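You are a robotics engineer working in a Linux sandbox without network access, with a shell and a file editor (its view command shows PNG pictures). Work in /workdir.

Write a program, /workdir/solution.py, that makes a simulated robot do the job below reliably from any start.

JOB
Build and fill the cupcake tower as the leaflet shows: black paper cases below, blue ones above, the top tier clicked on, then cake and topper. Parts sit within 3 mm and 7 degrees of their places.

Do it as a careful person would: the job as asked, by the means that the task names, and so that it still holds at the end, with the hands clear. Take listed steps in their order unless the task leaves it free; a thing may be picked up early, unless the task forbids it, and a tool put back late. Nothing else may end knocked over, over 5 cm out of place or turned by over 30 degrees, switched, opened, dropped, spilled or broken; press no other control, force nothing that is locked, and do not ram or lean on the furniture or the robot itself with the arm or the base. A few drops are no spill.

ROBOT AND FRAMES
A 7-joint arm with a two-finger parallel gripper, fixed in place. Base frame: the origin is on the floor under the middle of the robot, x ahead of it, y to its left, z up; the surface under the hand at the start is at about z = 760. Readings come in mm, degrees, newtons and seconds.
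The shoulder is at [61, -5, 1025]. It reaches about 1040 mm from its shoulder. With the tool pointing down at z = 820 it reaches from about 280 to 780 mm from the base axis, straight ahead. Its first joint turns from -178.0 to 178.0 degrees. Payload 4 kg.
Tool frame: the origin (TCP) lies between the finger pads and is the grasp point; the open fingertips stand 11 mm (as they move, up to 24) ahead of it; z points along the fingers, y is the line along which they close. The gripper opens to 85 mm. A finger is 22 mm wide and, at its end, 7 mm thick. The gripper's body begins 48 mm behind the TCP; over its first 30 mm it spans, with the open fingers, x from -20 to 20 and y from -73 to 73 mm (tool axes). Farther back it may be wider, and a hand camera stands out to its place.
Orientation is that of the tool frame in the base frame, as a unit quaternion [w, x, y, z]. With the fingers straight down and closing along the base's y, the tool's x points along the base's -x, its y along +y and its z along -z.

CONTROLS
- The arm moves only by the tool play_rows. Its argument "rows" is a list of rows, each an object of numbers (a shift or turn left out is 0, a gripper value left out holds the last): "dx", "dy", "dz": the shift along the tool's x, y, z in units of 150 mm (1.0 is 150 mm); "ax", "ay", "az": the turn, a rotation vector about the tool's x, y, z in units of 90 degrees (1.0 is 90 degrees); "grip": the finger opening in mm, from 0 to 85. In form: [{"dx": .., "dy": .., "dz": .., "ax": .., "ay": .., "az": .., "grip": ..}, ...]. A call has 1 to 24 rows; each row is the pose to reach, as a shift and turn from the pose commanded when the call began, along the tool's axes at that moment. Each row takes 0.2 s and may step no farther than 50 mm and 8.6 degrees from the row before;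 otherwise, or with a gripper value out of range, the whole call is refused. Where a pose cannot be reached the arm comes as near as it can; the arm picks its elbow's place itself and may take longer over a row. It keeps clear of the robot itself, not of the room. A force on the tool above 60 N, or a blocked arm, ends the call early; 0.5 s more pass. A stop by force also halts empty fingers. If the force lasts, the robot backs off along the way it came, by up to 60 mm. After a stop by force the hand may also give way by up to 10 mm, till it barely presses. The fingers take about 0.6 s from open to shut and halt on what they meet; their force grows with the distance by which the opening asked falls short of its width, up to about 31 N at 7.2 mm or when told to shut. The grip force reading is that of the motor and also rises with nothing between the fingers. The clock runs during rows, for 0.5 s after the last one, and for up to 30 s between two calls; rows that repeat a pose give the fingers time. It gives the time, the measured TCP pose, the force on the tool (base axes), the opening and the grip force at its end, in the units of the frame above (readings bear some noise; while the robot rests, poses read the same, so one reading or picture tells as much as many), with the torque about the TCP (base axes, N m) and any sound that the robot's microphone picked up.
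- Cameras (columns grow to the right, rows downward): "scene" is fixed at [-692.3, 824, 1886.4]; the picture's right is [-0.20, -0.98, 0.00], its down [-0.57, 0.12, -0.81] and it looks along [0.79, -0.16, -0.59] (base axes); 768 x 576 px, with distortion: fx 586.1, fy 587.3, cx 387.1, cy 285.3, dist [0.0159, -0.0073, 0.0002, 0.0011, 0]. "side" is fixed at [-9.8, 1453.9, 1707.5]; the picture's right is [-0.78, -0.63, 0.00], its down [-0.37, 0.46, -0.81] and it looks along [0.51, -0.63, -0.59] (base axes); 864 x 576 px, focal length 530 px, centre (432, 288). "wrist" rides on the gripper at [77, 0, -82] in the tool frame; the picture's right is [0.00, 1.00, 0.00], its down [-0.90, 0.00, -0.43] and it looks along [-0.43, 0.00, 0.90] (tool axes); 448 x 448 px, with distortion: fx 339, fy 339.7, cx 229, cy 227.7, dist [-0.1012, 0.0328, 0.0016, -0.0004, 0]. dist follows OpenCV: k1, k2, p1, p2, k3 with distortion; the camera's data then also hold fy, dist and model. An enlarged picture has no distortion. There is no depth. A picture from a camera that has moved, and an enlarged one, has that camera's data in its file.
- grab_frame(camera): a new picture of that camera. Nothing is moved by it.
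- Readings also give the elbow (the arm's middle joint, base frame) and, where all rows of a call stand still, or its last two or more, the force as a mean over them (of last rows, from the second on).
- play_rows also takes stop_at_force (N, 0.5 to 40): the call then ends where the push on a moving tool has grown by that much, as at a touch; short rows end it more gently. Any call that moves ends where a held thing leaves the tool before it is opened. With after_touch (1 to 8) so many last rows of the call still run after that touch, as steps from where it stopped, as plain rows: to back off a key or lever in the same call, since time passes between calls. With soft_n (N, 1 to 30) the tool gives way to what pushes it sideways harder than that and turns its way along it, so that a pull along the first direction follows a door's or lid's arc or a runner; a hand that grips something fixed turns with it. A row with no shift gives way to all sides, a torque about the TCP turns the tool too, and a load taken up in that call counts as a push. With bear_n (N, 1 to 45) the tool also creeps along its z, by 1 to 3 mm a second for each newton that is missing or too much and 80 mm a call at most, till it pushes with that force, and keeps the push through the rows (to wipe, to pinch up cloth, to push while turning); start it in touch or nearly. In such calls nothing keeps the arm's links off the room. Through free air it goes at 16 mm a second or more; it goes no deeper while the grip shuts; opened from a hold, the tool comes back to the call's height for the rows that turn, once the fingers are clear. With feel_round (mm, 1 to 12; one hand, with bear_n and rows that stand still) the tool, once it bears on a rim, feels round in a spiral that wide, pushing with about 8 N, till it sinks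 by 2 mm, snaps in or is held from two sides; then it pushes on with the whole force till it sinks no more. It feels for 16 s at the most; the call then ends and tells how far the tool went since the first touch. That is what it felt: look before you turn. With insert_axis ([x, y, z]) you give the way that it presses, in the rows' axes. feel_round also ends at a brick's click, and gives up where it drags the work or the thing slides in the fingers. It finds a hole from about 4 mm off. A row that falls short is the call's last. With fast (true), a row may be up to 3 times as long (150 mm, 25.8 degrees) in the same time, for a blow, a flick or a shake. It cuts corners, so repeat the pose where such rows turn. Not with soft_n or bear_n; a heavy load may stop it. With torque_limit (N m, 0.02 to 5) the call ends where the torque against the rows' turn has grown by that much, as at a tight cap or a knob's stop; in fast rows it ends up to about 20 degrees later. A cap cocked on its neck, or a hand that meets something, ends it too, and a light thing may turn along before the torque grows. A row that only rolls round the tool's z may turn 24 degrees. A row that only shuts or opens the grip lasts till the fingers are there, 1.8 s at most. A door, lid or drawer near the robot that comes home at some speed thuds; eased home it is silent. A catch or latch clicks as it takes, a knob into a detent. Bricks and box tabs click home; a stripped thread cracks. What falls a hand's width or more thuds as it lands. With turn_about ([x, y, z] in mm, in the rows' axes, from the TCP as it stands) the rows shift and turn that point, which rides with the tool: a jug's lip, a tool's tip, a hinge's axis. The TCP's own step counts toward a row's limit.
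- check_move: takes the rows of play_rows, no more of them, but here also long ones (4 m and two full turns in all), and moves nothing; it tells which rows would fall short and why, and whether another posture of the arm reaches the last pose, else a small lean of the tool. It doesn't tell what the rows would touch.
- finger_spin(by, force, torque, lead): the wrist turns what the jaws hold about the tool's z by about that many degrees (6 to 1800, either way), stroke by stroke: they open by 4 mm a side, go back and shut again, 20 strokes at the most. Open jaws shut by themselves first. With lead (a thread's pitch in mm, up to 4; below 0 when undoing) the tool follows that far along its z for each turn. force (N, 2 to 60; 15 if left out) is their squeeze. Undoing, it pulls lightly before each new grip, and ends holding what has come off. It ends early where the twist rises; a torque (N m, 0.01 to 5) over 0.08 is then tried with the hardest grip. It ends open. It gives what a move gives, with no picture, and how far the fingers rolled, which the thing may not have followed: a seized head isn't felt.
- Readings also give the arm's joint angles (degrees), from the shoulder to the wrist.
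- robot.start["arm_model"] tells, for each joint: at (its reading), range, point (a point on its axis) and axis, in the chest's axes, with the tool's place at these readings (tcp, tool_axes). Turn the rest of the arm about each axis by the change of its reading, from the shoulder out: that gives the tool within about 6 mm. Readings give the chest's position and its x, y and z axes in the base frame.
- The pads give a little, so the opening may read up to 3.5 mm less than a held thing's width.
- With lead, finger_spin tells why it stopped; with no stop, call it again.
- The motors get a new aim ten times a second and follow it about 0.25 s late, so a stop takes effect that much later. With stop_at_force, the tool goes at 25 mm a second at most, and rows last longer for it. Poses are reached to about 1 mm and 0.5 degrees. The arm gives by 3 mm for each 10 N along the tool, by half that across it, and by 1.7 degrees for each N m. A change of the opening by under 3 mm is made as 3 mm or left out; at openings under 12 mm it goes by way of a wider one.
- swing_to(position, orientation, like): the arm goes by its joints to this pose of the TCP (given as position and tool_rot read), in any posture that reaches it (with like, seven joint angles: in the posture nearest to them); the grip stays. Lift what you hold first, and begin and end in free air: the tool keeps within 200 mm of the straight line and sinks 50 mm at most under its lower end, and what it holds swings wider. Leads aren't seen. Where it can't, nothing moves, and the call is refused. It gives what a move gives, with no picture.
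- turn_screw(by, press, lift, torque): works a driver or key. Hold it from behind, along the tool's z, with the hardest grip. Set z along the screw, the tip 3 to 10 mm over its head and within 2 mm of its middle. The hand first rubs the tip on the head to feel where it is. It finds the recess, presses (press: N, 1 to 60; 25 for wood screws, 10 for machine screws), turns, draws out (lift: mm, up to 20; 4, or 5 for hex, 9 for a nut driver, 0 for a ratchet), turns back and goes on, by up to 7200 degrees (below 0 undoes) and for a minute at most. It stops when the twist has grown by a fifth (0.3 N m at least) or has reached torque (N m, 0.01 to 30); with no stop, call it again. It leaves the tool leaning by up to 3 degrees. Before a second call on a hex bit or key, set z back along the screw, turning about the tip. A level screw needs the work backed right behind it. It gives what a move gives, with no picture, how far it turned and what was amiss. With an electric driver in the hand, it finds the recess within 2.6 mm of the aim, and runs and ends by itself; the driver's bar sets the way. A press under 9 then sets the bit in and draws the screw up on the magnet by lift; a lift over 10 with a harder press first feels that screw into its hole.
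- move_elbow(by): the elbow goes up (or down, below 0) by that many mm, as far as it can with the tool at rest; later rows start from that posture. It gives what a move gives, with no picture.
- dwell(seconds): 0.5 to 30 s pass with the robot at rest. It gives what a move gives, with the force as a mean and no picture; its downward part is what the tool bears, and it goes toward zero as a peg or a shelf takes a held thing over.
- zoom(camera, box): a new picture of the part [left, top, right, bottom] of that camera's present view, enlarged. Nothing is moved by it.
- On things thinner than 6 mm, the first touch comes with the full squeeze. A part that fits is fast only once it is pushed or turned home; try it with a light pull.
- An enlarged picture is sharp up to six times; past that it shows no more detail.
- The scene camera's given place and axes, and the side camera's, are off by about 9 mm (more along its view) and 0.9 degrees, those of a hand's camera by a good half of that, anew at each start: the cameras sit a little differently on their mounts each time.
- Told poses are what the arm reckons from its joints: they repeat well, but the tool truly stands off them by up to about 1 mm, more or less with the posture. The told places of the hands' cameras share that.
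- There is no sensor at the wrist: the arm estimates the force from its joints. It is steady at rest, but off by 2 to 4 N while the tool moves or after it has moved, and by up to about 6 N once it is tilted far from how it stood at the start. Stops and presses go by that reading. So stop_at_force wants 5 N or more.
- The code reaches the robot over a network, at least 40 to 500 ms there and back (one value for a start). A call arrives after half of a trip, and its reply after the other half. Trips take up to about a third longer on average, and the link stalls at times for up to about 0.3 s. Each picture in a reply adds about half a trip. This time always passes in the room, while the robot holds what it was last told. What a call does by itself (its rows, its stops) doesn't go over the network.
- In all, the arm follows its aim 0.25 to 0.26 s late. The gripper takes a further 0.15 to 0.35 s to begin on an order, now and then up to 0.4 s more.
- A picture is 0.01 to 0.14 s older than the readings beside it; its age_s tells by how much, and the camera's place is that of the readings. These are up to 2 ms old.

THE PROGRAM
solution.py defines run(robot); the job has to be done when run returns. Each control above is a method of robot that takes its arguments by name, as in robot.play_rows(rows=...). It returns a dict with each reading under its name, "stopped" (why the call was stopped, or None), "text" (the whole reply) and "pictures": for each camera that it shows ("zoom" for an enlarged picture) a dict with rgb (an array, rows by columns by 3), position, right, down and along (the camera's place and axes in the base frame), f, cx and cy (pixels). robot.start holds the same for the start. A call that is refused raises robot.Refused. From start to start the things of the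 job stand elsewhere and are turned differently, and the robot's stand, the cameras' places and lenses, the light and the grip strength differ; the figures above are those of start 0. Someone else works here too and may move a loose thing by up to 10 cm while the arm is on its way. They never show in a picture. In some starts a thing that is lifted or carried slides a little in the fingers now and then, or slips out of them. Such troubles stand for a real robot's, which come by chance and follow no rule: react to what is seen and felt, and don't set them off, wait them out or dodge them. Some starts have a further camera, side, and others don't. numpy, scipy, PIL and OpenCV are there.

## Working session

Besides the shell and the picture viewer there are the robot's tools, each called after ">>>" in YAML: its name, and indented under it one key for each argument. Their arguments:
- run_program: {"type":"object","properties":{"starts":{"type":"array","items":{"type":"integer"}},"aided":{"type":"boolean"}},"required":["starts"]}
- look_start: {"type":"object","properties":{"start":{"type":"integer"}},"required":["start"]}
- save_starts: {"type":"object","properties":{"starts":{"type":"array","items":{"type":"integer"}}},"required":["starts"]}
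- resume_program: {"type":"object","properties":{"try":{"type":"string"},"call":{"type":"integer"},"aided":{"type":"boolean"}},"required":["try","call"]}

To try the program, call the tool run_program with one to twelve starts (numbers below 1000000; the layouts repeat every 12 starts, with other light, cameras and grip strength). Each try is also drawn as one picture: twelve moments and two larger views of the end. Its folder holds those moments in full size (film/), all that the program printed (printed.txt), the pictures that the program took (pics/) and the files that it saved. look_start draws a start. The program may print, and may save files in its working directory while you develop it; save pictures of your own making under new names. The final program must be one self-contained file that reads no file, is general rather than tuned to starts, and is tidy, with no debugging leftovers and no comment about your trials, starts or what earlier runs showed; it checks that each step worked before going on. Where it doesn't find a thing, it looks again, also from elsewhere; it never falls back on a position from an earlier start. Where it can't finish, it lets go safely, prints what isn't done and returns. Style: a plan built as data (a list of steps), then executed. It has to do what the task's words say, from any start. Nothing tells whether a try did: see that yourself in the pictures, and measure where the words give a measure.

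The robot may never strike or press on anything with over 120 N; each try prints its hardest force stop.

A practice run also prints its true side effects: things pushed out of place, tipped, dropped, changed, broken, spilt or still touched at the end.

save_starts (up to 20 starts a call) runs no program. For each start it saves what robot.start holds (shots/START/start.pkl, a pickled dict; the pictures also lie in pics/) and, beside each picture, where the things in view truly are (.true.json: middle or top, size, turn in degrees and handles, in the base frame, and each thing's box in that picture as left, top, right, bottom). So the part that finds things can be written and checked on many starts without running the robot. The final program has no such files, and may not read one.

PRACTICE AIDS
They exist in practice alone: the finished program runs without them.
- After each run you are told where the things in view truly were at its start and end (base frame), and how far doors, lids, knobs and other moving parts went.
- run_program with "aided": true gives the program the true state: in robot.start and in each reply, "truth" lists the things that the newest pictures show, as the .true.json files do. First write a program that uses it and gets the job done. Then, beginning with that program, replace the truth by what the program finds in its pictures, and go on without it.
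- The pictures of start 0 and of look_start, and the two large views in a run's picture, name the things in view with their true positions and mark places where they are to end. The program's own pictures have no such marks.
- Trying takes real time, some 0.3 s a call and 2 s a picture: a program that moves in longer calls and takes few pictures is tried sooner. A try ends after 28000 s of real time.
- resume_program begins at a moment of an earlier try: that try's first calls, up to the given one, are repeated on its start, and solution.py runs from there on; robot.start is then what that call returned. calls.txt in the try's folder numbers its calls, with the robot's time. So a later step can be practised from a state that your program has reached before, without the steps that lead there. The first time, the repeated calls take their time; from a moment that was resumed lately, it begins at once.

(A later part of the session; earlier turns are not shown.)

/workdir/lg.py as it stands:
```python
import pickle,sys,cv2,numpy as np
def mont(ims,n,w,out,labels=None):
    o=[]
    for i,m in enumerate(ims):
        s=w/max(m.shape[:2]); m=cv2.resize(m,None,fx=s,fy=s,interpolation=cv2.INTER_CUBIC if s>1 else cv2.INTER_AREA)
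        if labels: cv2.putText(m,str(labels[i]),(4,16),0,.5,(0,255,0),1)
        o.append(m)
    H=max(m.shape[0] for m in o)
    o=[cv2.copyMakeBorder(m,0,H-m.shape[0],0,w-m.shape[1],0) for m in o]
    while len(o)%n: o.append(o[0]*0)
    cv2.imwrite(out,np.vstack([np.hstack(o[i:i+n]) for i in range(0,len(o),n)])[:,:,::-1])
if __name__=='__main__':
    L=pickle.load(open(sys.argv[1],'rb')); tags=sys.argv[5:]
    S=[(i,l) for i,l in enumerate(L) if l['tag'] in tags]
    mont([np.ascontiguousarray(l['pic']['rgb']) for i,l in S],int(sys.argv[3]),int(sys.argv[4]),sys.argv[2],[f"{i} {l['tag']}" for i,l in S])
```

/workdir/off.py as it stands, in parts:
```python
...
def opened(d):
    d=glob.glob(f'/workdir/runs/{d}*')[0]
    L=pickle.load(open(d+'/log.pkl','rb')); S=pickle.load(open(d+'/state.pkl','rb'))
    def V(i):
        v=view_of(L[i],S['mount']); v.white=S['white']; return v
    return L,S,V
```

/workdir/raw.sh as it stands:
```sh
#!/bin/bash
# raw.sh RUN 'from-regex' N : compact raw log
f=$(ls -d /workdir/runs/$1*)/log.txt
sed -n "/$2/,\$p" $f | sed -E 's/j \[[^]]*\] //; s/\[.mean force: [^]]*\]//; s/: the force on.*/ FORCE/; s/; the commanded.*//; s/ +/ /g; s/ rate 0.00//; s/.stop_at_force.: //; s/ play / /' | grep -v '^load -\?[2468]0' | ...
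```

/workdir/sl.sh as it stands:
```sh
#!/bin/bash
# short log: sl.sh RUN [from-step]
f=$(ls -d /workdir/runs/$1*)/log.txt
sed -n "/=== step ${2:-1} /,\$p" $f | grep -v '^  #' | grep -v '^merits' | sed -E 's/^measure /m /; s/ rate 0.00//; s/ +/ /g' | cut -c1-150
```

View /workdir/runs/034_start55/film.png

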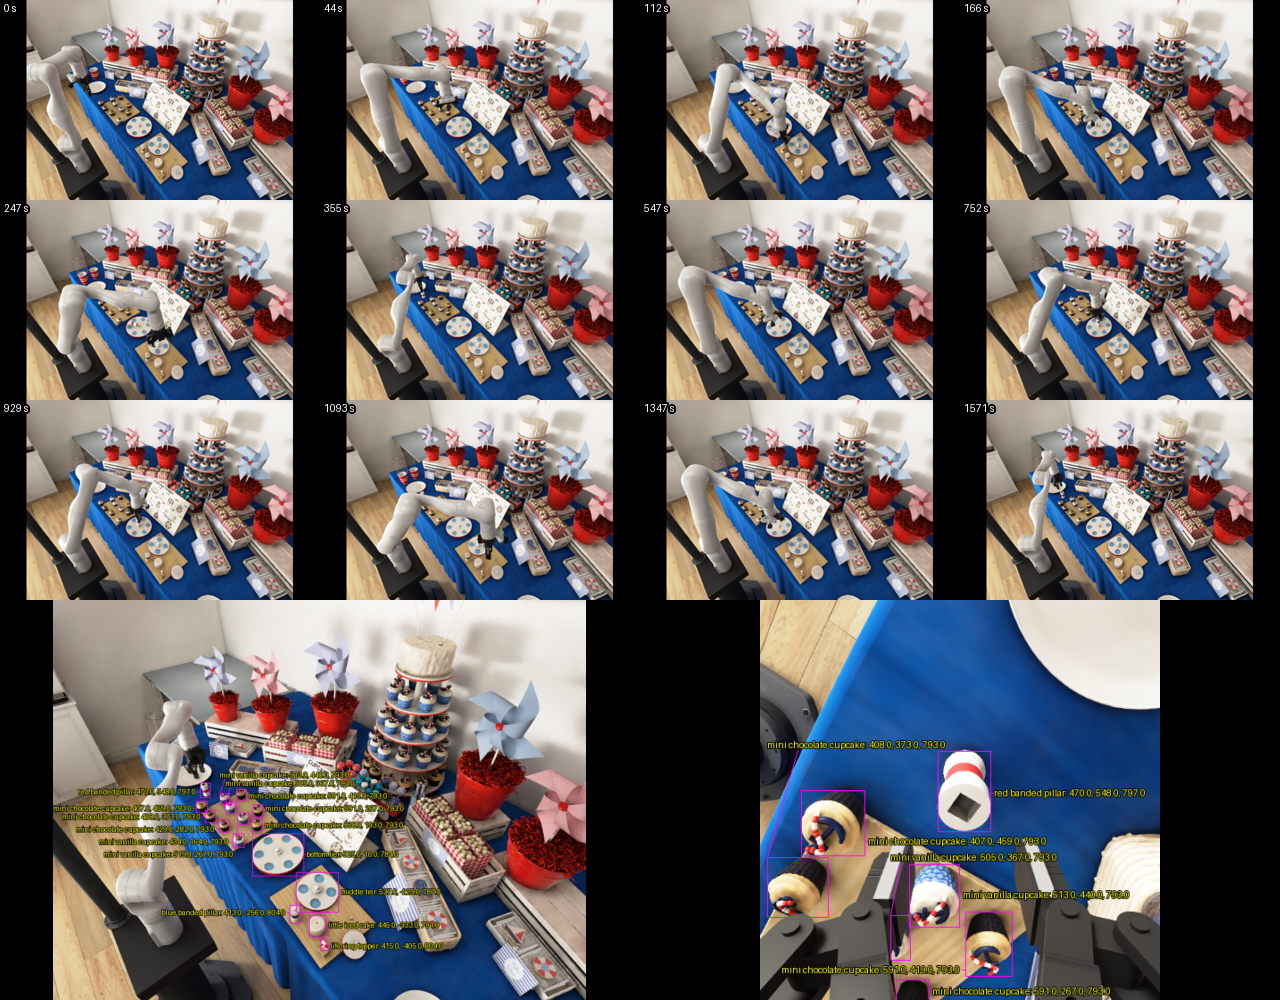

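```bash
cd /workdir && ./sl.sh 034_start55 1 | head -60; ./raw.sh 034_start55 '=== step 1 ' 75
```

```text
=== step 1 red banded pillar call 42
m anded pillar [ 425.5 -185.9 768.8] y-0.0 t0.1 d [0. 0.2 0. ] [-0. 0. 0.] met 1.00 rate 0.98
TROUBLE the red banded pillar has slipped
m bottom tier [524.5 9.6 759.5] y-91.8 t0.1 d [-0.2 -0.2 -0.2] [-0. 0.1 -0. ] met 0.85 rate 0.95
m anded pillar [524.3 12.1 792.4] y-91.8 t0.6 d [-0.3 2.5 -3.1] [-0.4 -0.4 0. ] met 0.10 rate 0.17
m anded pillar [524.7 10.5 793. ] y-91.8 t4.0 d [ 0.2 0.9 -2.5] [-3.7 -1.5 -0. ] met 0.09 rate 0.17
m anded pillar [472.7 76.5 802.8] y-38.1 t89.6 d [ 0.6 -0.1 -1.5] [-1.5 -1.2 0.1] met 0.72 rate 1.01
m anded pillar [473. 76.3 801.8] y-49.5 t87.4 d [ 0.4 -0.3 -1. ] [-1.7 -1.3 -0. ] met 0.90 rate 0.89
load anded pillar [-48.1 0.1 49.3] y0.0 t124.1 d [-0.1 0.1 -1.4] [-0. -0.8 -0. ] met 1.00
peg yaw 10.5
load anded pillar [-47.8 0.1 49.7] y-18.3 t124.0 d [0.4 0. 0.3] [-0. -0.1 -0. ] met 0.99
peg yaw 0.0
short 7.88958465098915
m anded pillar [471.3 547.3 760.6] y0.0 t0.8 d [-2.7 1.5 0.8] [0.3 0.8 0. ] met 0.85 rate 0.99
load anded pillar [ 1.4 -0.4 59. ] y-15.1 t178.9 d [ 0.9 -0.2 -4. ] [ 0.1 1. -0. ] met 0.96
peg yaw 0.0
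m bottom tier [524.6 9.8 759.9] y-91.8 t0.0 d [0.1 0.2 0.3] [ 0. -0. 0.] met 0.86 rate 0.91
short 16.44626399679737
twist 8 16.54785883765851
twist 16 16.545661264451837
twist 24 16.54649216301209
twist 32 16.24706530248727
twist 40 16.347628050440676
twist 48 16.446139069025207
twist 56 16.446851982637895
twist 64 16.447410202223523
twist 72 16.446123935385003
twist 80 16.44734655923901
twist 88 16.446663421983885
twist 96 16.447427068755246
twist 104 16.446112978497922
load anded pillar [ 2.2 -0.7 59.5] y-15.1 t178.7 d [ 0.8 -0.4 0.5] [ 0.1 0.2 -0. ] met 0.95
peg yaw -1.5
m bottom tier [524.4 9.9 759.7] y-91.7 t0.0 d [-0.2 0.1 -0.2] [ 0. -0. 0.] met 0.80 rate 0.91
short 16.1333714268809
twist -8 15.9369394440522
twist -16 16.034475910710512
twist -24 16.034490045773623
twist -32 16.038584465524764
twist -40 16.132071724591356
twist -48 16.037888144273893
twist -56 16.131785180546103
twist -64 16.039800113878414
twist -72 16.137589743089052
twist -80 16.233563702633774
twist -88 16.232391604047052
twist -96 16.13753714756433
twist -104 16.03645764817486
load anded pillar [ 2. -0.5 58.6] y-13.6 t179.1 d [-0.2 0.2 -0.9] [-0.2 -0.4 0. ] met 0.96
peg yaw 1.5
m bottom tier [524.9 9.8 760. ] y-91.8 t0.0 d [ 0.5 -0.1 0.3] [-0. 0. -0.] met 0.85 rate 0.88
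short 16.795751712557717
twist 8 16.695394307160996
twist 16 16.593526099960968
twist 24 16.593853650064943
twist 32 16.5923315096137
twist 40 16.598175269819762
twist 48 16.59547579395371
twist 56 16.690399959232877
twist 64 16.795397107039207
=== step 1 red banded pillar call 42
merits [43.3]
 #43 4 g=52.0 96.3 [384.3, 424.5, 1044.6] F [-0.9, 0.0, 1.3] o 52.0 0.1 ']
 #44 move 0 {'by': 200} 98.6 [384.2, 424.9, 1044.3] F [-0.9, -0.8, 1.5] o 52.4 0.1 ['out of reach, approached as far as 
 #45 22 103.8 [399.9, 179.8, 988.8] F [-2.1, 1.2, -0.5] o 52.0 0.1 
 #46 22 109.1 [415.4, -64.4, 933.5] F [-0.7, -0.5, 1.3] o 52.4 0.0 
 #47 11 112.2 [426.5, -186.0, 906.2] F [-0.3, 0.4, -0.7] o 52.0 0.0 
 #48 pic 18 hover [140, 120, 316, 296]
measure anded pillar [ 425.5 -185.9 768.8] y-0.0 t0.1 d [0. 0.2 0. ] [-0. 0. 0.] met 1.00 rate 0.98
 #49 2 114.3 [425.7, -185.4, 887.3] F [-0.5, -0.6, 1.2] o 52.4 0.1 
 #50 5 {7} 117.3 [425.1, -186.2, 831.7] F [-1.1, 0.2, 1.0] o 52.0 0.0 
 #51 4 g=0.0 119.4 [425.5, -184.8, 831.6] F [-1.0, 0.8, 0.9] o 31.2 35.9 ']
 #52 4 121.1 [425.4, -185.2, 860.0] F [0.7, 0.4, 1.0] o 31.2 35.7 
 #53 3 122.7 [426.1, -185.1, 912.6] F [0.1, 0.7, -0.1] o 31.2 35.6 
 #54 move 0 {'by': 200} 125.5 [426.2, -185.5, 912.7] F [0.0, 1.2, -0.4] o 31.2 35.4 ['out of reach, approached as far as
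 #55 15 129.7 [524.2, 10.6, 912.5] F [-1.2, 0.3, 0.3] o 19.6 0.1 stopped in row 15: the held thing left the tool
TROUBLE the red banded pillar has slipped
 #56 4 g=44.0 132.0 [524.1, 10.1, 912.4] F [-1.3, 0.5, 0.2] o 44.0 0.0 ']
 #57 7 134.3 [523.7, 10.7, 987.6] F [0.5, 0.1, 0.9] o 44.0 0.1 
 #58 9 137.1 [462.8, -103.2, 1027.2] F [-1.6, -0.2, 0.2] o 44.0 0.0 
 #59 4 g=85.0 139.2 [463.0, -102.9, 1027.4] F [-1.4, -0.1, 0.0] o 84.8 0.0 ']
 #60 pic 19 recover [0, 0, 448, 448]
 #61 22 145.1 [460.2, 16.8, 1026.9] F [-1.5, -0.9, 0.5] o 84.8 0.0 
 #62 19 149.8 [458.1, 119.8, 1026.5] F [1.1, 0.5, 1.3] o 84.8 0.1 
 #63 pic 20 recover [0, 0, 448, 448]
measure bottom tier [524.5 9.6 759.5] y-91.8 t0.1 d [-0.2 -0.2 -0.2] [-0. 0.1 -0. ] met 0.85 rate 0.95
 #64 4 152.7 [452.8, 78.1, 979.3] F [-0.9, 0.2, 1.4] o 84.8 0.2 
 #65 pic 21 recover [167, 163, 291, 287]
 #66 move 0 {'by': 200} 155.0 [453.6, 78.0, 979.5] F [-0.8, -0.1, 1.5] o 84.8 0.1 ['out of reach, approached as far as t
 #67 22 160.3 [455.0, 12.9, 979.7] F [-1.2, 0.3, 0.7] o 84.8 0.1 
 #68 22 165.6 [456.5, -52.8, 979.5] F [-0.6, 0.6, 0.6] o 84.8 0.0 
 #69 3 167.1 [456.5, -60.7, 979.2] F [-1.4, -1.8, 0.4] o 84.8 0.1 
 #70 pic 22 recover [166, 163, 290, 287]
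measure anded pillar [524.3 12.1 792.4] y-91.8 t0.6 d [-0.3 2.5 -3.1] [-0.4 -0.4 0. ] met 0.10 rate 0.17
measure anded pillar [524.7 10.5 793. ] y-91.8 t4.0 d [ 0.2 0.9 -2.5] [-3.7 -1.5 -0. ] met 0.09 rate 0.17
 #71 19 172.8 [570.9, 368.4, 1066.7] F [-0.8, -0.8, 1.0] o 84.8 0.1 
 #72 pic 23 survey [0, 0, 448, 448]
 #73 10 176.4 [548.4, 67.1, 1066.9] F [-1.1, 1.2, -0.2] o 84.8 0.1 
 #74 pic 24 survey [0, 0, 448, 448]
 #75 11 180.1 [505.4, -261.9, 1066.8] F [-1.2, 0.4, 0.5] o 84.8 0.0 
 #76 pic 25 survey [0, 0, 448, 448]
 #77 8 183.2 [456.4, -505.9, 1067.2] F [0.6, -0.4, 0.6] o 84.8 0.1 
 #78 pic 26 survey [0, 0, 448, 448]
 #79 22 189.3 [535.2, -430.9, 1067.2] F [-0.6, 0.8, 0.8] o 84.8 0.1 
 #80 4 191.0 [548.5, -417.3, 1067.1] F [-0.6, -0.7, -0.6] o 84.8 0.0 
 #81 pic 27 survey [0, 0, 448, 448]
 #82 9 195.1 [556.7, -141.7, 1066.1] F [-1.0, 0.5, 0.2] o 84.8 0.2 
 #83 pic 28 survey [0, 0, 448, 448]
 #84 11 198.9 [513.6, 193.5, 1065.7] F [0.8, -0.5, -0.6] o 84.8 0.0 
 #85 pic 29 survey [0, 0, 448, 448]
 #86 9 203.1 [483.9, 466.1, 1068.0] F [-1.0, -0.1, 0.4] o 84.8 0.1 
 #87 pic 30 survey [0, 0, 448, 448]
 #88 22 218.9 [467.9, 355.7, 1049.5] F [0.2, 0.0, -0.2] o 84.8 0.0 
 #89 16 223.0 [456.6, 272.8, 1036.7] F [-0.7, 0.1, -0.4] o 84.8 0.0 
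 #90 pic 31 survey [0, 0, 448, 448]
 #91 8 226.2 [403.7, 31.8, 1036.6] F [-0.6, -1.0, -0.2] o 84.8 0.2 
 #92 pic 32 survey [0, 0, 448, 448]
 #93 8 229.3 [370.1, -198.8, 1037.8] F [-0.7, -0.4, 0.7] o 84.8 0.0 
 #94 pic 33 survey [0, 0, 448, 448]
 #95 move 0 {'by': 200} 231.1 [370.2, -198.4, 1037.8] F [-0.3, -0.4, 0.9] o 84.8 0.1 ['out of reach, approached as far a
 #96 7 233.6 [380.3, -422.2, 1035.9] F [-2.2, 0.1, 1.8] o 84.8 0.0 
 #97 pic 34 survey [0, 0, 448, 448]
 #98 move 0 {'by': 200} 236.2 [380.2, -422.3, 1036.8] F [-0.8, -0.5, 1.2] o 84.8 0.0 ['out of reach, approached as far a
 #99 22 241.5 [419.0, -385.1, 1036.3] F [-1.1, 0.4, 0.7] o 84.8 0.0 
 #100 22 246.8 [457.2, -348.8, 1035.8] F [-0.6, 0.2, 0.6] o 84.8 0.1 
 #101 7 249.1 [469.0, -337.8, 1036.1] F [0.5, 1.3, 0.6] o 84.8 0.1 
 #102 pic 35 survey [0, 0, 448, 448]
 #103 move 0 {'by': 200} 251.2 [468.9, -337.7, 1036.6] F [0.8, 0.7, 0.1] o 84.8 0.0 ['out of reach, approached as far as
 #104 8 253.7 [418.0, -86.4, 1038.0] F [-0.5, 0.6, -0.6] o 84.8 0.0 
 #105 pic 36 survey [0, 0, 448, 448]
 #106 move 0 {'by': 200} 255.6 [417.9, -86.6, 1038.0] F [-0.7, 0.8, -0.3] o 84.8 0.0 ['out of reach, approached as far a
 #107 8 258.1 [371.4, 150.0, 1037.4] F [-1.4, -0.1, 1.7] o 84.8 0.0 
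 #108 pic 37 survey [0, 0, 448, 448]
 #109 move 0 {'by': 200} 260.1 [371.6, 150.1, 1037.3] F [-1.5, -0.1, 1.6] o 84.8 0.1 ['out of reach, approached as far a
 #110 7 263.1 [375.7, 363.7, 1037.3] F [0.4, -0.9, 0.0] o 84.8 0.0 
```

```bash
cd /workdir && cat o44.py off.py; ./sl.sh 034_start51 7 | head -40
```

```text
from off import *
L,S,V=opened(sys.argv[1]); ims=[]
for i in map(int,sys.argv[2:]):
    ims.append(L[i]['pic']['rgb']); print(i,L[i]['tag'],[(t['centre'],t.get('tilt')) for t in L[i]['truth'] or [] if 'topper' in t['name']])
mont(ims,3,400,'v/a.png')
import glob,os
exec(''.join(open(f).read() for f in sorted(glob.glob('/workdir/'+os.environ.get('SRC','src')+'/*.py'))))
import pickle,sys,time
TAG=['']
def P(*a): pass
def DEBUG(*a): pass
from lg import mont
NAMES={'bottom tier':BOTTOM,'middle tier':MIDDLE,'mini chocolate cupcake':CHOCOLATE,'mini vanilla cupcake':VANILLA,'red banded pillar':RED_PILLAR,'blue banded pillar':BLUE_PILLAR,'little iced cake':CAKE,'life ring topper':TOPPER}
def tool_of(l):
    w,x,y,z=l['state']['tool_rot']; return pose(l['state']['position'],Rotation.from_quat([x,y,z,w]).as_rotvec(degrees=True))
def view_of(l,mount=np.eye(4)):
    return View(l['pic'],mount,[apply(tool_of(l),c) for c in finger_corners(l['state']['opening'])])
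def truth_of(L):
    T={}
    for l in L:
        for t in l['truth'] or []: T[(t['name'],tuple(np.round(np.array(t['centre'])/20)))]=t
    return list(T.values())
def draw(view,things,m=None):
    m=view.rgb.copy() if m is None else m
    for t in things:
        for p in outline(view,t.kind.lathes,t.pose,spacing=2)[1]: m[int(p[1]+.5),int(p[0]+.5)]=(0,255,0)
    return m
def load(d,tags=('survey',)):
    d=glob.glob(f'/workdir/runs/008_start{d}')[0] if isinstance(d,int) else d
    L=pickle.load(open(d+'/log.pkl','rb')); S=pickle.load(open(d+'/state.pkl','rb'))
    V=[view_of(l,S['mount']) for l in L if l['tag'] in tags]
    for v in V: v.white=S['white']
    return V,S,truth_of(L)
ALL=[MIDDLE,TOP,CAKE,RED_PILLAR,BLUE_PILLAR,TOPPER]+[CHOCOLATE]*6+[VANILLA]*4
KINDS={k.name:k for k in ALL+[BOTTOM]}
def report(found,TT):
    o=[]
    for f in found:
        m=f.middle; k=f.kind; t=min(TT,key=lambda t:norm(m[:2]-t['centre'][:2])); d=norm(m[:2]-t['centre'][:2])
        if k is TOP: o.append('top z%.1f t%d'%(f.pose[2,3],tilt_of(f.pose)))
        elif k.beads is not None and t['tilt']<5 and abs(wrap(bearing(f.pose[:3,0])-t['yaw'],180))>8: o.append('yaw%d'%wrap(bearing(f.pose[:3,0])-t['yaw'],180))
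        elif NAMES[t['name']] is not k or d>4 or abs(tilt_of(f.pose)-t['tilt'])>7 or t['tilt']>5: o.append('%s=%s d%d t%d/%d'%(k.name[-10:],t['name'][:8],d,tilt_of(f.pose),t['tilt']))
    return o,[k.name for k in Counter(ALL)-Counter(f.kind for f in found)]
def check(v,kind,T,others=(),k=2,half=None):
    """draws the expected edges: green met, red missed (with where the edge was found)"""
    m=cv2.resize(v.rgb,None,fx=k,fy=k,interpolation=cv2.INTER_CUBIC)
    pts,px,n,st,sc=outline(v,kind.lathes,T,others,max(.6,2.5*norm(T[:3,3]-v.eye)/v.f))
    if len(pts):
        off,s=find_edges(v,px,n,st,sc,1.5); ok=(s>16)&(np.abs(off/sc)<.45+.6/sc)
        for p,nn,o,ss,g in zip(px,n,off,s,ok):
            a=tuple(int(x) for x in (p+.5)*k); b=tuple(int(x) for x in (p+o*nn+.5)*k)
            cv2.circle(m,a,2,(0,255,0) if g else (255,0,0) if ss>16 else (255,0,255),-1)
            if ss>16: cv2.line(m,a,b,(255,255,0),1)
    if kind.beads is not None:
        b,f,_,_,ok=match_beads(v,kind,T)
        for p,q in zip(v.project(apply(T,b))[::8],f[::8]): cv2.circle(m,tuple(int(x) for x in (p+.5)*k),5,(0,255,0),1); cv2.circle(m,tuple(int(x) for x in (q+.5)*k),2,(0,255,255),-1)
    c=v.project(apply(T,Z*kind.height/2))*k; h=int(v.f*(half or kind.size)/norm(T[:3,3]-v.eye)*k*1.1)
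    return np.ascontiguousarray(m[max(int(c[1])-h,0):int(c[1])+h,max(int(c[0])-h,0):int(c[0])+h])
def opened(d):
    d=glob.glob(f'/workdir/runs/{d}*')[0]
    L=pickle.load(open(d+'/log.pkl','rb')); S=pickle.load(open(d+'/state.pkl','rb'))
    def V(i):
        v=view_of(L[i],S['mount']); v.white=S['white']; return v
    return L,S,V
=== step 7 cupcake in a black case call 183
TROUBLE no cupcake in a black case is to be seen
m bottom tier [366. 477.5 760.1] y-44.1 t0.1 d [-0.4 0.5 -0.2] [-0.1 0. -0.1] met 0.82 rate 0.47
m a black case [347.9 403.3 781.4] y-44.1 t1.3 d [ 0.5 -0.3 -1.7] [-1.3 0. -0. ] met 0.14 rate 0.02
m a black case [347.5 402. 785.1] y-44.0 t8.1 d [ 0. -1.7 2.1] [-7.6 3. -0.2] met 0.22 rate 0.02
m a black case [-38.8 769.1 777.1] y-137.1 t78.8 d [1.3 0.1 0.6] [-1.8 -1.6 2.1] met 0.63 rate 0.37
m a black case [-38.7 769.2 777.2] y-137.0 t79.0 d [1.5 0.1 0.7] [-2. -1.6 2.3] met 0.66 rate 0.37
m a black case [-39.7 769.2 778. ] y-137.7 t79.0 d [0.4 0.2 1.5] [-1.8 -2. 1.6] met 0.68 rate 0.72
load a black case [-30.3 0.3 15.8] y-90.5 t90.1 d [-0. 0.2 0. ] [ 0. 0.2 -0.3] met 0.05
slide -4.0 0.06
load a black case [-29.6 1.2 12.5] y-90.4 t90.3 d [ 0.6 1.1 -3.4] [ 0. 0.4 -0. ] met 0.00
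load a black case [-29.4 0.7 14.4] y-87.7 t84.3 d [ 0.8 0.6 -1.4] [ 0. -5.5 -1.1] met 0.04
load a black case [-26.3 -1.1 33.7] y-103.6 t116.0 d [ 3.9 -1.2 17.9] [-0.3 26.2 2.1] met 0.15
load a black case [-28.8 1.2 6.7] y-80.7 t71.6 d [ 1.4 1.1 -9.1] [ -0.3 -18.2 -1.9] met 0.06
load a black case [-22.8 0. 37.3] y-112.0 t129.7 d [ 7.5 -0.1 21.5] [-0.1 39.8 0.1] met 0.10
load a black case [-25.7 0.6 -4.9] y-70.7 t54.0 d [ 4.5 0.5 -20.7] [ -0.3 -35.9 -1. ] met 0.07
load a black case [-13.9 0.2 44.5] y-119.1 t150.6 d [16.3 0.1 28.7] [ 0.1 60.8 -0.1] met 0.06
load a black case [-15.6 0.2 -12.9] y-61.4 t29.2 d [ 14.6 0.1 -28.7] [ -0.1 -60.6 -0.3] met 0.00
TROUBLE the cupcake in a black case has slipped
load a black case [-30.3 0.3 16.2] y-90.6 t90.3 d [-0. 0.2 0.4] [ 0. 0.5 -0.2] met 0.04
slide -4.0 0.06
load a black case [-29.6 1.1 11.9] y-90.0 t89.8 d [ 0.6 1. -3.9] [-0. -0. 0.1] met 0.00
load a black case [-29.4 0.5 14.3] y-87.2 t84.2 d [ 0.8 0.4 -1.5] [ 0. -5.7 -0.7] met 0.04
load a black case [-25.6 -1.1 33.2] y-104.5 t118.3 d [ 4.6 -1.2 17.4] [-0.3 28.4 2.4] met 0.11
load a black case [-28. 0.3 2.6] y-76.9 t67.4 d [ 2.3 0.2 -13.2] [ -0.1 -22.5 -0.5] met 0.06
load a black case [-23.3 0.1 35.1] y-112.2 t129.8 d [ 7. -0. 19.3] [-0. 40. -0.] met 0.00
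load a black case [-24.2 -1. -6.3] y-66.7 t52.1 d [ 6. -1.1 -22.1] [ 0.6 -37.7 2.1] met 0.09
load a black case [-14.7 0.1 44.5] y-118.8 t150.0 d [15.6 -0. 28.7] [-0. 60.2 0. ] met 0.00
load a black case [-16.6 0.2 -13.8] y-60.7 t28.6 d [ 13.6 0.1 -29.6] [ 0.1 -61.2 0.2] met 0.05
m bottom tier [365.9 477.2 760. ] y-44.0 t0.1 d [-0.1 -0.3 -0. ] [-0.1 0. 0. ] met 0.79 rate 0.47
m a black case [347.9 402.9 781.6] y-44.0 t1.4 d [ 0.5 -0.4 -1.4] [-1.4 -0. -0. ] met 0.15 rate 0.02
m a black case [346.7 403.5 785.8] y-44.1 t4.8 d [-0.8 0.1 2.8] [-2.6 4. -0. ] met 0.23 rate 0.02
TROUBLE no cupcake in a black case is to be seen
m bottom tier [366. 477.2 759.9] y-44.0 t0.1 d [ 0.1 0. -0.1] [-0. 0. -0.] met 0.80 rate 0.47
m a black case [348. 402.8 781.9] y-44.0 t1.5 d [ 0.5 -0.6 -1. ] [-1.4 -0.7 -0. ] met 0.15 rate 0.02
m a black case [348. 401.4 785.8] y-43.1 t10.3 d [ 0.4 -2. 2.8] [-10.1 -1.9 0.5] met 0.23 rate 0.02
TROUBLE no cupcake in a black case is to be seen
m bottom tier [365.9 477.4 759.8] y-44.0 t0.1 d [-0.1 0.2 -0.2] [-0. 0. 0.] met 0.79 rate 0.47
m a black case [348. 403.2 781.2] y-44.0 t0.9 d [ 0.5 -0.4 -1.6] [-0.9 0.1 -0. ] met 0.15 rate 0.02
m a black case [348.1 401.5 786. ] y-43.0 t9.5 d [ 0.7 -2.2 3.2] [-9.2 -2.3 0.7] met 0.25 rate 0.02
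```

```bash
cd /workdir && ./raw.sh 034_start55 '#110 ' 40; cat > o44.py <<'E'
from off import *
L,S,V=opened(sys.argv[1]); ims=[]; key=sys.argv[2]
for i in map(int,sys.argv[3:]):
    ims.append(L[i]['pic']['rgb']); print(i,L[i]['tag'],[(t['centre'],t.get('tilt'),t.get('yaw')) for t in L[i]['truth'] or [] if key in t['name']][:3])
mont(ims,3,400,'v/a.png')
E
python3 o44.py 034_start55 red 38 39 40 41 42 43
```

```text
 #110 7 263.1 [375.7, 363.7, 1037.3] F [0.4, -0.9, 0.0] o 84.8 0.0 
 #111 pic 38 survey [0, 0, 448, 448]
merits [-inf]
 #112 move 0 {'by': 200} 286.7 [376.1, 363.0, 1037.1] F [-0.8, 0.6, 0.7] o 84.8 0.1 ['out of reach, approached as far as
 #113 12 290.8 [417.7, 109.9, 950.5] F [0.7, -1.4, -0.2] o 84.8 0.0 
 #114 pic 39 survey [166, 163, 290, 287]
 #115 22 296.8 [424.6, 44.8, 950.8] F [-0.4, -1.8, 1.7] o 84.8 0.0 
 #116 22 302.1 [432.0, -20.2, 950.8] F [-1.9, -0.1, -0.2] o 84.8 0.0 
 #117 3 303.6 [433.1, -28.8, 950.3] F [-1.6, 0.0, -0.4] o 84.8 0.0 
 #118 pic 40 survey [166, 162, 290, 286]
measure anded pillar [472.7 76.5 802.8] y-38.1 t89.6 d [ 0.6 -0.1 -1.5] [-1.5 -1.2 0.1] met 0.72 rate 1.01
 #119 4 g=52.0 307.1 [433.2, -29.0, 950.3] F [-1.3, 0.3, -0.4] o 51.6 0.0 ']
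 #120 move 0 {'by': 200} 308.3 [433.2, -29.1, 950.3] F [-1.2, 0.3, -0.4] o 51.6 0.0 ['out of reach, approached as far as
 #121 18 312.8 [540.7, -11.4, 879.3] F [-1.1, 1.2, 0.3] o 51.6 0.1 
 #122 pic 41 hover [144, 150, 310, 316]
measure anded pillar [473. 76.3 801.8] y-49.5 t87.4 d [ 0.4 -0.3 -1. ] [-1.7 -1.3 -0. ] met 0.90 rate 0.89
 #123 2 315.0 [532.5, -0.6, 864.9] F [-1.0, 1.1, -0.6] o 51.6 0.0 
 #124 5 {7} 318.2 [514.8, 22.7, 819.1] F [-0.2, -1.1, 0.2] o 51.6 0.1 
 #125 4 g=0.0 320.3 [514.7, 22.9, 819.0] F [-0.3, -1.0, 0.4] o 31.2 35.8 ']
 #126 4 322.0 [514.4, 22.6, 847.2] F [-1.2, -0.8, -1.0] o 31.2 35.7 
 #127 4 323.9 [515.4, 22.9, 918.4] F [-0.7, 0.0, -1.5] o 31.2 35.1 
 #128 22 329.2 [471.2, 452.1, 918.1] F [0.2, 0.3, 1.3] o 31.2 35.9 
 #129 5 331.1 [461.7, 548.7, 917.7] F [-0.8, -0.7, 1.6] o 31.2 35.6 
 #130 4 332.8 [461.0, 550.1, 852.5] F [0.3, 2.1, 1.3] o 31.2 36.1 
 #131 pic 42 load [94, 176, 364, 446]
load anded pillar [-48.1 0.1 49.3] y0.0 t124.1 d [-0.1 0.1 -1.4] [-0. -0.8 -0. ] met 1.00
peg yaw 10.5
 #132 2 335.7 [460.3, 548.6, 852.4] F [0.3, 1.2, 1.3] o 31.2 35.7 
 #133 pic 43 load [94, 176, 366, 448]
load anded pillar [-47.8 0.1 49.7] y-18.3 t124.0 d [0.4 0. 0.3] [-0. -0.1 -0. ] met 0.99
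peg yaw 0.0
 #134 2 {8} 338.6 [460.5, 548.7, 835.0] F [0.0, 1.0, 7.2] o 31.2 36.1 
 #135 1 {6} 340.1 [460.5, 548.7, 835.0] F [-0.8, 0.5, 2.5] o 31.2 35.7 stopped in row 1 FORCE
short 7.88958465098915
 #136 4 g=44.0 342.2 [460.4, 548.9, 834.8] F [-0.5, 0.9, 2.1] o 44.4 0.0 ']
 #137 7 344.4 [399.3, 559.3, 877.0] F [-1.0, -0.2, 2.0] o 44.4 0.0 
merits [44.]
 #138 move 0 {'by': 200} 347.6 [399.6, 559.2, 876.8] F [-0.7, 0.9, 2.5] o 44.4 0.1 ['out of reach, approached as far as 
 #139 9 350.4 [473.5, 546.4, 897.1] F [-0.3, 0.4, -0.3] o 44.4 0.0 
 #140 4 g=52.0 352.5 [473.8, 546.2, 897.3] F [-0.5, 0.7, -0.4] o 52.4 0.0 ']
38 survey [([492.0, 53.0, 804.0], 90, -142.0)]
39 survey [([492.0, 53.0, 804.0], 90, -142.0)]
40 survey [([492.0, 53.0, 804.0], 90, -142.0)]
41 hover [([492.0, 53.0, 804.0], 90, -142.0)]
42 load [([474.0, 546.0, 815.0], 177, -94.0)]
43 load [([474.0, 546.0, 814.0], 178, -90.0)]
```

View /workdir/v/a.png

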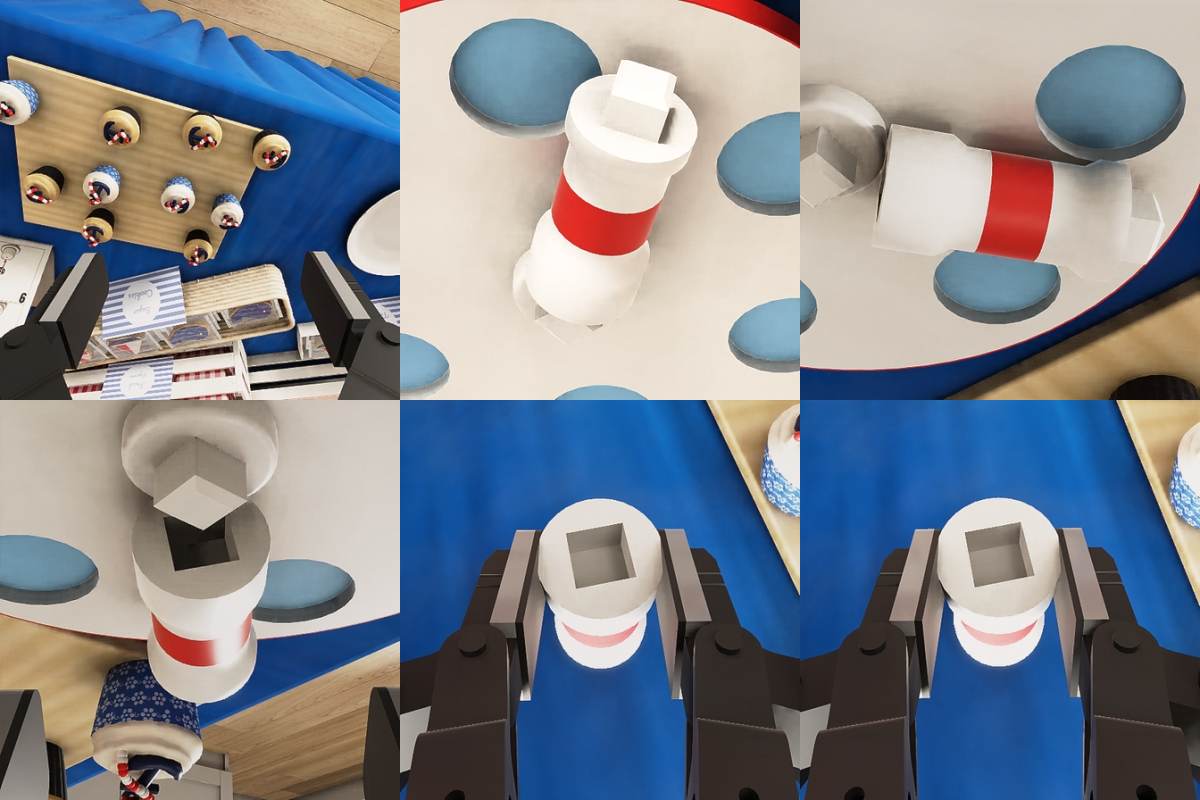

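```bash
cd /workdir && ./raw.sh 034_start51 '=== step 7 ' 140 | grep -v survey | grep -v '^load' | sed -n '30,100p'
```

```text
 #214 move 0 {'by': 200} 540.9 [324.7, 300.2, 1036.9] F [1.9, 0.4, 0.1] o 57.3 0.1 ['out of reach, approached as far as 
 #215 8 543.5 [136.7, 454.2, 1037.9] F [1.6, 0.3, -1.9] o 57.3 0.1 
 #217 move 0 {'by': 200} 545.7 [137.2, 453.9, 1038.2] F [0.8, 0.3, -1.2] o 57.3 0.2 ['out of reach, approached as far as
 #218 8 548.5 [-21.9, 624.0, 1036.7] F [-0.1, -0.7, -1.9] o 57.3 0.0 
merits [-inf]
 #220 move 0 {'by': 200} 559.9 [-21.8, 624.0, 1037.1] F [-0.5, 0.4, -1.9] o 57.3 0.1 ['out of reach, approached as far a
 #221 6 562.0 [-113.0, 713.2, 926.7] F [0.5, -0.1, -0.4] o 57.3 0.1 
 #223 22 568.0 [-50.8, 723.6, 926.2] F [0.5, 0.4, -0.3] o 57.3 0.1 
 #224 22 574.1 [11.1, 732.5, 926.3] F [0.1, 0.6, -0.7] o 57.3 0.1 
 #225 3 575.6 [18.8, 733.3, 926.6] F [-0.5, 0.8, 0.6] o 57.3 0.0 
measure a black case [-38.8 769.1 777.1] y-137.1 t78.8 d [1.3 0.1 0.6] [-1.8 -1.6 2.1] met 0.63 rate 0.37
measure a black case [-38.7 769.2 777.2] y-137.0 t79.0 d [1.5 0.1 0.7] [-2. -1.6 2.3] met 0.66 rate 0.37
 #227 22 582.1 [-45.1, 754.8, 926.3] F [1.3, -0.3, -1.2] o 57.3 0.1 
 #228 7 585.2 [-62.1, 762.0, 926.7] F [0.4, 0.5, -1.5] o 57.3 0.1 
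 #229 2 587.3 [-65.5, 761.6, 868.3] F [-0.4, 0.5, 0.0] o 57.3 0.0 
 #230 4 g=65.0 589.5 [-65.5, 761.7, 868.8] F [-0.4, 0.7, -0.1] o 65.3 0.1 ']
 #231 pic 71 hover [145, 145, 315, 315]
measure a black case [-39.7 769.2 778. ] y-137.7 t79.0 d [0.4 0.2 1.5] [-1.8 -2. 1.6] met 0.68 rate 0.72
 #232 2 591.5 [-65.3, 769.8, 851.0] F [-0.5, 1.1, -0.8] o 65.3 0.0 
 #233 5 {7} 594.6 [-60.0, 786.2, 798.2] F [-0.2, 0.5, -1.3] o 65.3 0.0 
 #234 20 g=40.7 597.2 [-60.3, 786.7, 798.3] F [-0.5, 0.7, -1.8] o 42.4 2.9 stopped in row 8: the held thing left the too
 #235 20 g=40.7 602.1 [-60.5, 786.8, 798.6] F [-0.3, 0.7, -1.6] o 41.3 1.4 ']
 #236 4 604.0 [-60.6, 787.2, 826.1] F [-0.2, 1.1, -1.4] o 41.3 0.8 
 #237 4 606.0 [-60.7, 786.9, 893.0] F [0.3, 1.7, -2.0] o 41.3 0.9 
 #238 5 608.7 [-46.4, 692.5, 892.7] F [0.4, 0.7, -1.2] o 40.8 0.0 
 #239 22 614.8 [256.9, 386.3, 893.7] F [0.9, 1.5, -1.5] o 40.8 0.0 ['heard: thud, thud']
 #240 22 620.1 [559.2, 79.2, 894.0] F [0.4, 1.3, -1.1] o 40.8 0.2 
 #241 4 621.9 [614.6, 23.3, 893.3] F [0.2, 1.8, -1.2] o 40.8 0.0 
 #242 3 623.4 [614.8, 23.6, 894.7] F [0.9, 0.6, -1.7] o 40.8 0.1 
 #243 4 625.3 [615.1, 24.5, 821.6] F [0.1, 0.8, -0.6] o 40.8 0.1 
 #244 pic 72 load [77, 148, 377, 448]
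slide -4.0 0.06
TROUBLE the cupcake in a black case has slipped
 #245 pic 73 load [77, 148, 377, 448]
slide -4.0 0.06
 #246 4 g=57.0 632.2 [615.0, 24.4, 821.8] F [0.1, 0.8, -0.7] o 56.8 0.1 ']
 #247 7 634.5 [632.7, 39.0, 893.4] F [0.9, 1.0, -2.3] o 56.8 0.1 
 #248 move 0 {'by': 200} 636.8 [632.8, 39.2, 893.4] F [0.2, 1.0, -1.5] o 56.8 0.2 ['out of reach, approached as far as t
 #249 13 641.1 [427.1, 363.2, 1028.0] F [1.4, 0.5, -0.8] o 56.8 0.1 
 #250 pic 74 recover [0, 0, 448, 448]
 #251 22 647.2 [324.5, 427.2, 1028.0] F [1.1, 1.4, -1.1] o 56.8 0.1 
 #252 19 651.9 [237.5, 484.0, 1026.9] F [0.0, 0.9, -1.3] o 56.8 0.0 
 #253 pic 75 recover [0, 0, 448, 448]
measure bottom tier [365.9 477.2 760. ] y-44.0 t0.1 d [-0.1 -0.3 -0. ] [-0.1 0. 0. ] met 0.79 rate 0.47
 #254 4 656.3 [253.5, 388.4, 954.6] F [0.1, -0.9, -1.4] o 56.8 0.0 
 #255 pic 76 recover [168, 173, 284, 289]
 #256 move 0 {'by': 200} 658.7 [253.0, 389.0, 955.1] F [0.7, -0.2, -1.6] o 56.8 0.0 ['out of reach, approached as far as
 #257 22 664.2 [304.9, 350.6, 953.7] F [0.3, 2.3, -1.2] o 56.8 0.2 
 #258 22 669.5 [356.2, 314.4, 953.8] F [-1.5, 0.3, -0.6] o 56.8 0.0 
 #259 3 671.2 [363.0, 309.6, 953.5] F [-0.4, 0.4, -2.0] o 56.8 0.2 
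 #260 pic 77 recover [169, 174, 287, 292]
measure a black case [347.9 402.9 781.6] y-44.0 t1.4 d [ 0.5 -0.4 -1.4] [-1.4 -0. -0. ] met 0.15 rate 0.02
measure a black case [346.7 403.5 785.8] y-44.1 t4.8 d [-0.8 0.1 2.8] [-2.6 4. -0. ] met 0.23 rate 0.02
 #261 14 677.2 [164.7, 644.5, 1032.5] F [0.1, 1.2, -1.7] o 56.8 0.0 
 #263 9 681.5 [364.1, 478.9, 1031.6] F [-0.3, 1.1, -1.0] o 56.8 0.0 
 #265 11 685.4 [527.5, 197.3, 1032.2] F [0.9, 1.5, -0.7] o 56.8 0.0 
 #267 8 688.6 [657.8, -12.3, 1032.5] F [0.3, 0.9, -2.1] o 56.8 0.0 
 #269 22 694.8 [618.1, 159.7, 1031.7] F [0.2, 1.7, -0.8] o 56.8 0.2 
 #270 15 698.7 [590.4, 275.5, 1031.5] F [-0.2, -0.2, -1.1] o 56.8 0.1 
 #272 10 703.1 [338.7, 424.3, 1032.3] F [0.0, 0.9, -1.0] o 56.8 0.0 
 #274 10 707.0 [81.9, 566.6, 1032.3] F [1.2, 1.3, -1.0] o 56.8 0.1 
 #276 6 710.2 [-85.5, 636.7, 1032.3] F [0.4, 1.1, -1.3] o 56.8 0.0 
 #278 22 733.0 [60.7, 637.5, 1054.8] F [-0.6, 0.6, -1.2] o 56.8 0.0 
 #279 6 735.9 [98.6, 638.0, 1059.7] F [-0.2, -0.6, -1.0] o 56.8 0.0 
 #281 8 739.1 [318.4, 580.1, 1059.5] F [-0.1, 1.1, -1.0] o 56.8 0.0 
 #283 12 743.3 [553.4, 312.9, 1060.1] F [0.5, 0.4, -2.3] o 56.8 0.1 
 #285 9 746.8 [691.8, 73.9, 1060.1] F [-0.5, 1.1, -0.4] o 56.8 0.1 
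 #287 18 752.1 [660.1, 214.4, 1060.5] F [0.5, -0.2, -0.9] o 56.8 0.0 
 #289 10 755.8 [455.2, 429.8, 1059.7] F [0.5, 0.8, -0.6] o 56.8 0.0 
```

```bash
cd /workdir && ./raw.sh 034_start51 '#220 ' 8; python3 o44.py 034_start51 choc 69 70 71 68 52 72 | cut -c1-200; grep -n 'pic ' runs/034_start51/log.txt | sed -n '1,20p' | cut -c1-60 | tr '\n' ';'
```

```text
 #220 move 0 {'by': 200} 559.9 [-21.8, 624.0, 1037.1] F [-0.5, 0.4, -1.9] o 57.3 0.1 ['out of reach, approached as far a
 #221 6 562.0 [-113.0, 713.2, 926.7] F [0.5, -0.1, -0.4] o 57.3 0.1 
 #222 pic 69 survey [171, 175, 287, 291]
 #223 22 568.0 [-50.8, 723.6, 926.2] F [0.5, 0.4, -0.3] o 57.3 0.1 
 #224 22 574.1 [11.1, 732.5, 926.3] F [0.1, 0.6, -0.7] o 57.3 0.1 
 #225 3 575.6 [18.8, 733.3, 926.6] F [-0.5, 0.8, 0.6] o 57.3 0.0 
 #226 pic 70 survey [167, 173, 285, 291]
measure a black case [-38.8 769.1 777.1] y-137.1 t78.8 d [1.3 0.1 0.6] [-1.8 -1.6 2.1] met 0.63 rate 0.37
69 survey [([294.0, 457.0, 807.0], 0, -43.0), ([311.0, 530.0, 807.0], 0, -44.0), ([439.0, 499.0, 807.0], 0, -43.0)]
70 survey [([294.0, 457.0, 807.0], 0, -43.0), ([311.0, 530.0, 807.0], 0, -44.0), ([439.0, 499.0, 807.0], 0, -43.0)]
71 hover [([294.0, 457.0, 807.0], 0, -43.0), ([311.0, 530.0, 807.0], 0, -44.0), ([439.0, 499.0, 807.0], 0, -43.0)]
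68 survey [([294.0, 457.0, 807.0], 0, -43.0), ([311.0, 530.0, 807.0], 0, -44.0), ([439.0, 499.0, 807.0], 0, -43.0)]
52 hover [([100.0, 807.0, 793.0], 0, -84.0), ([311.0, 530.0, 807.0], 0, -44.0), ([439.0, 499.0, 807.0], 0, -43.0)]
72 load [([294.0, 457.0, 807.0], 0, -43.0), ([311.0, 530.0, 807.0], 0, -44.0), ([439.0, 499.0, 807.0], 0, -43.0)]
2:  #1 pic 0 cal [0, 0, 768, 576];4:  #3 pic 1 cal [0, 0, 448, 448];6:  #5 pic 2 cal [0, 0, 448, 448];8:  #7 pic 3 cal [0, 0, 448, 448];10:  #9 pic 4 cal [0, 0, 448, 448];12:  #11 pic 5 cal [0, 0, 448, 448];14:  #13 pic 6 cal [0, 0, 448, 448];16:  #15 pic 7 cal [0, 0, 448, 448];19:  #18 pic 8 cal [0, 0, 448, 448];21:  #20 pic 9 cal [0, 0, 448, 448];23:  #22 pic 10 survey [0, 0, 448, 448];25:  #24 pic 11 survey [0, 0, 448, 448];27:  #26 pic 12 survey [0, 0, 448, 448];30:  #29 pic 13 survey [0, 0, 448, 448];33:  #32 pic 14 survey [0, 0, 448, 448];35:  #34 pic 15 survey [0, 0, 448, 448];38:  #37 pic 16 survey [0, 0, 448, 448];41:  #40 pic 17 survey [0, 0, 448, 448];44:  #43 pic 18 survey [0, 0, 448, 448];46:  #45 pic 19 survey [0, 0, 448, 448];
```

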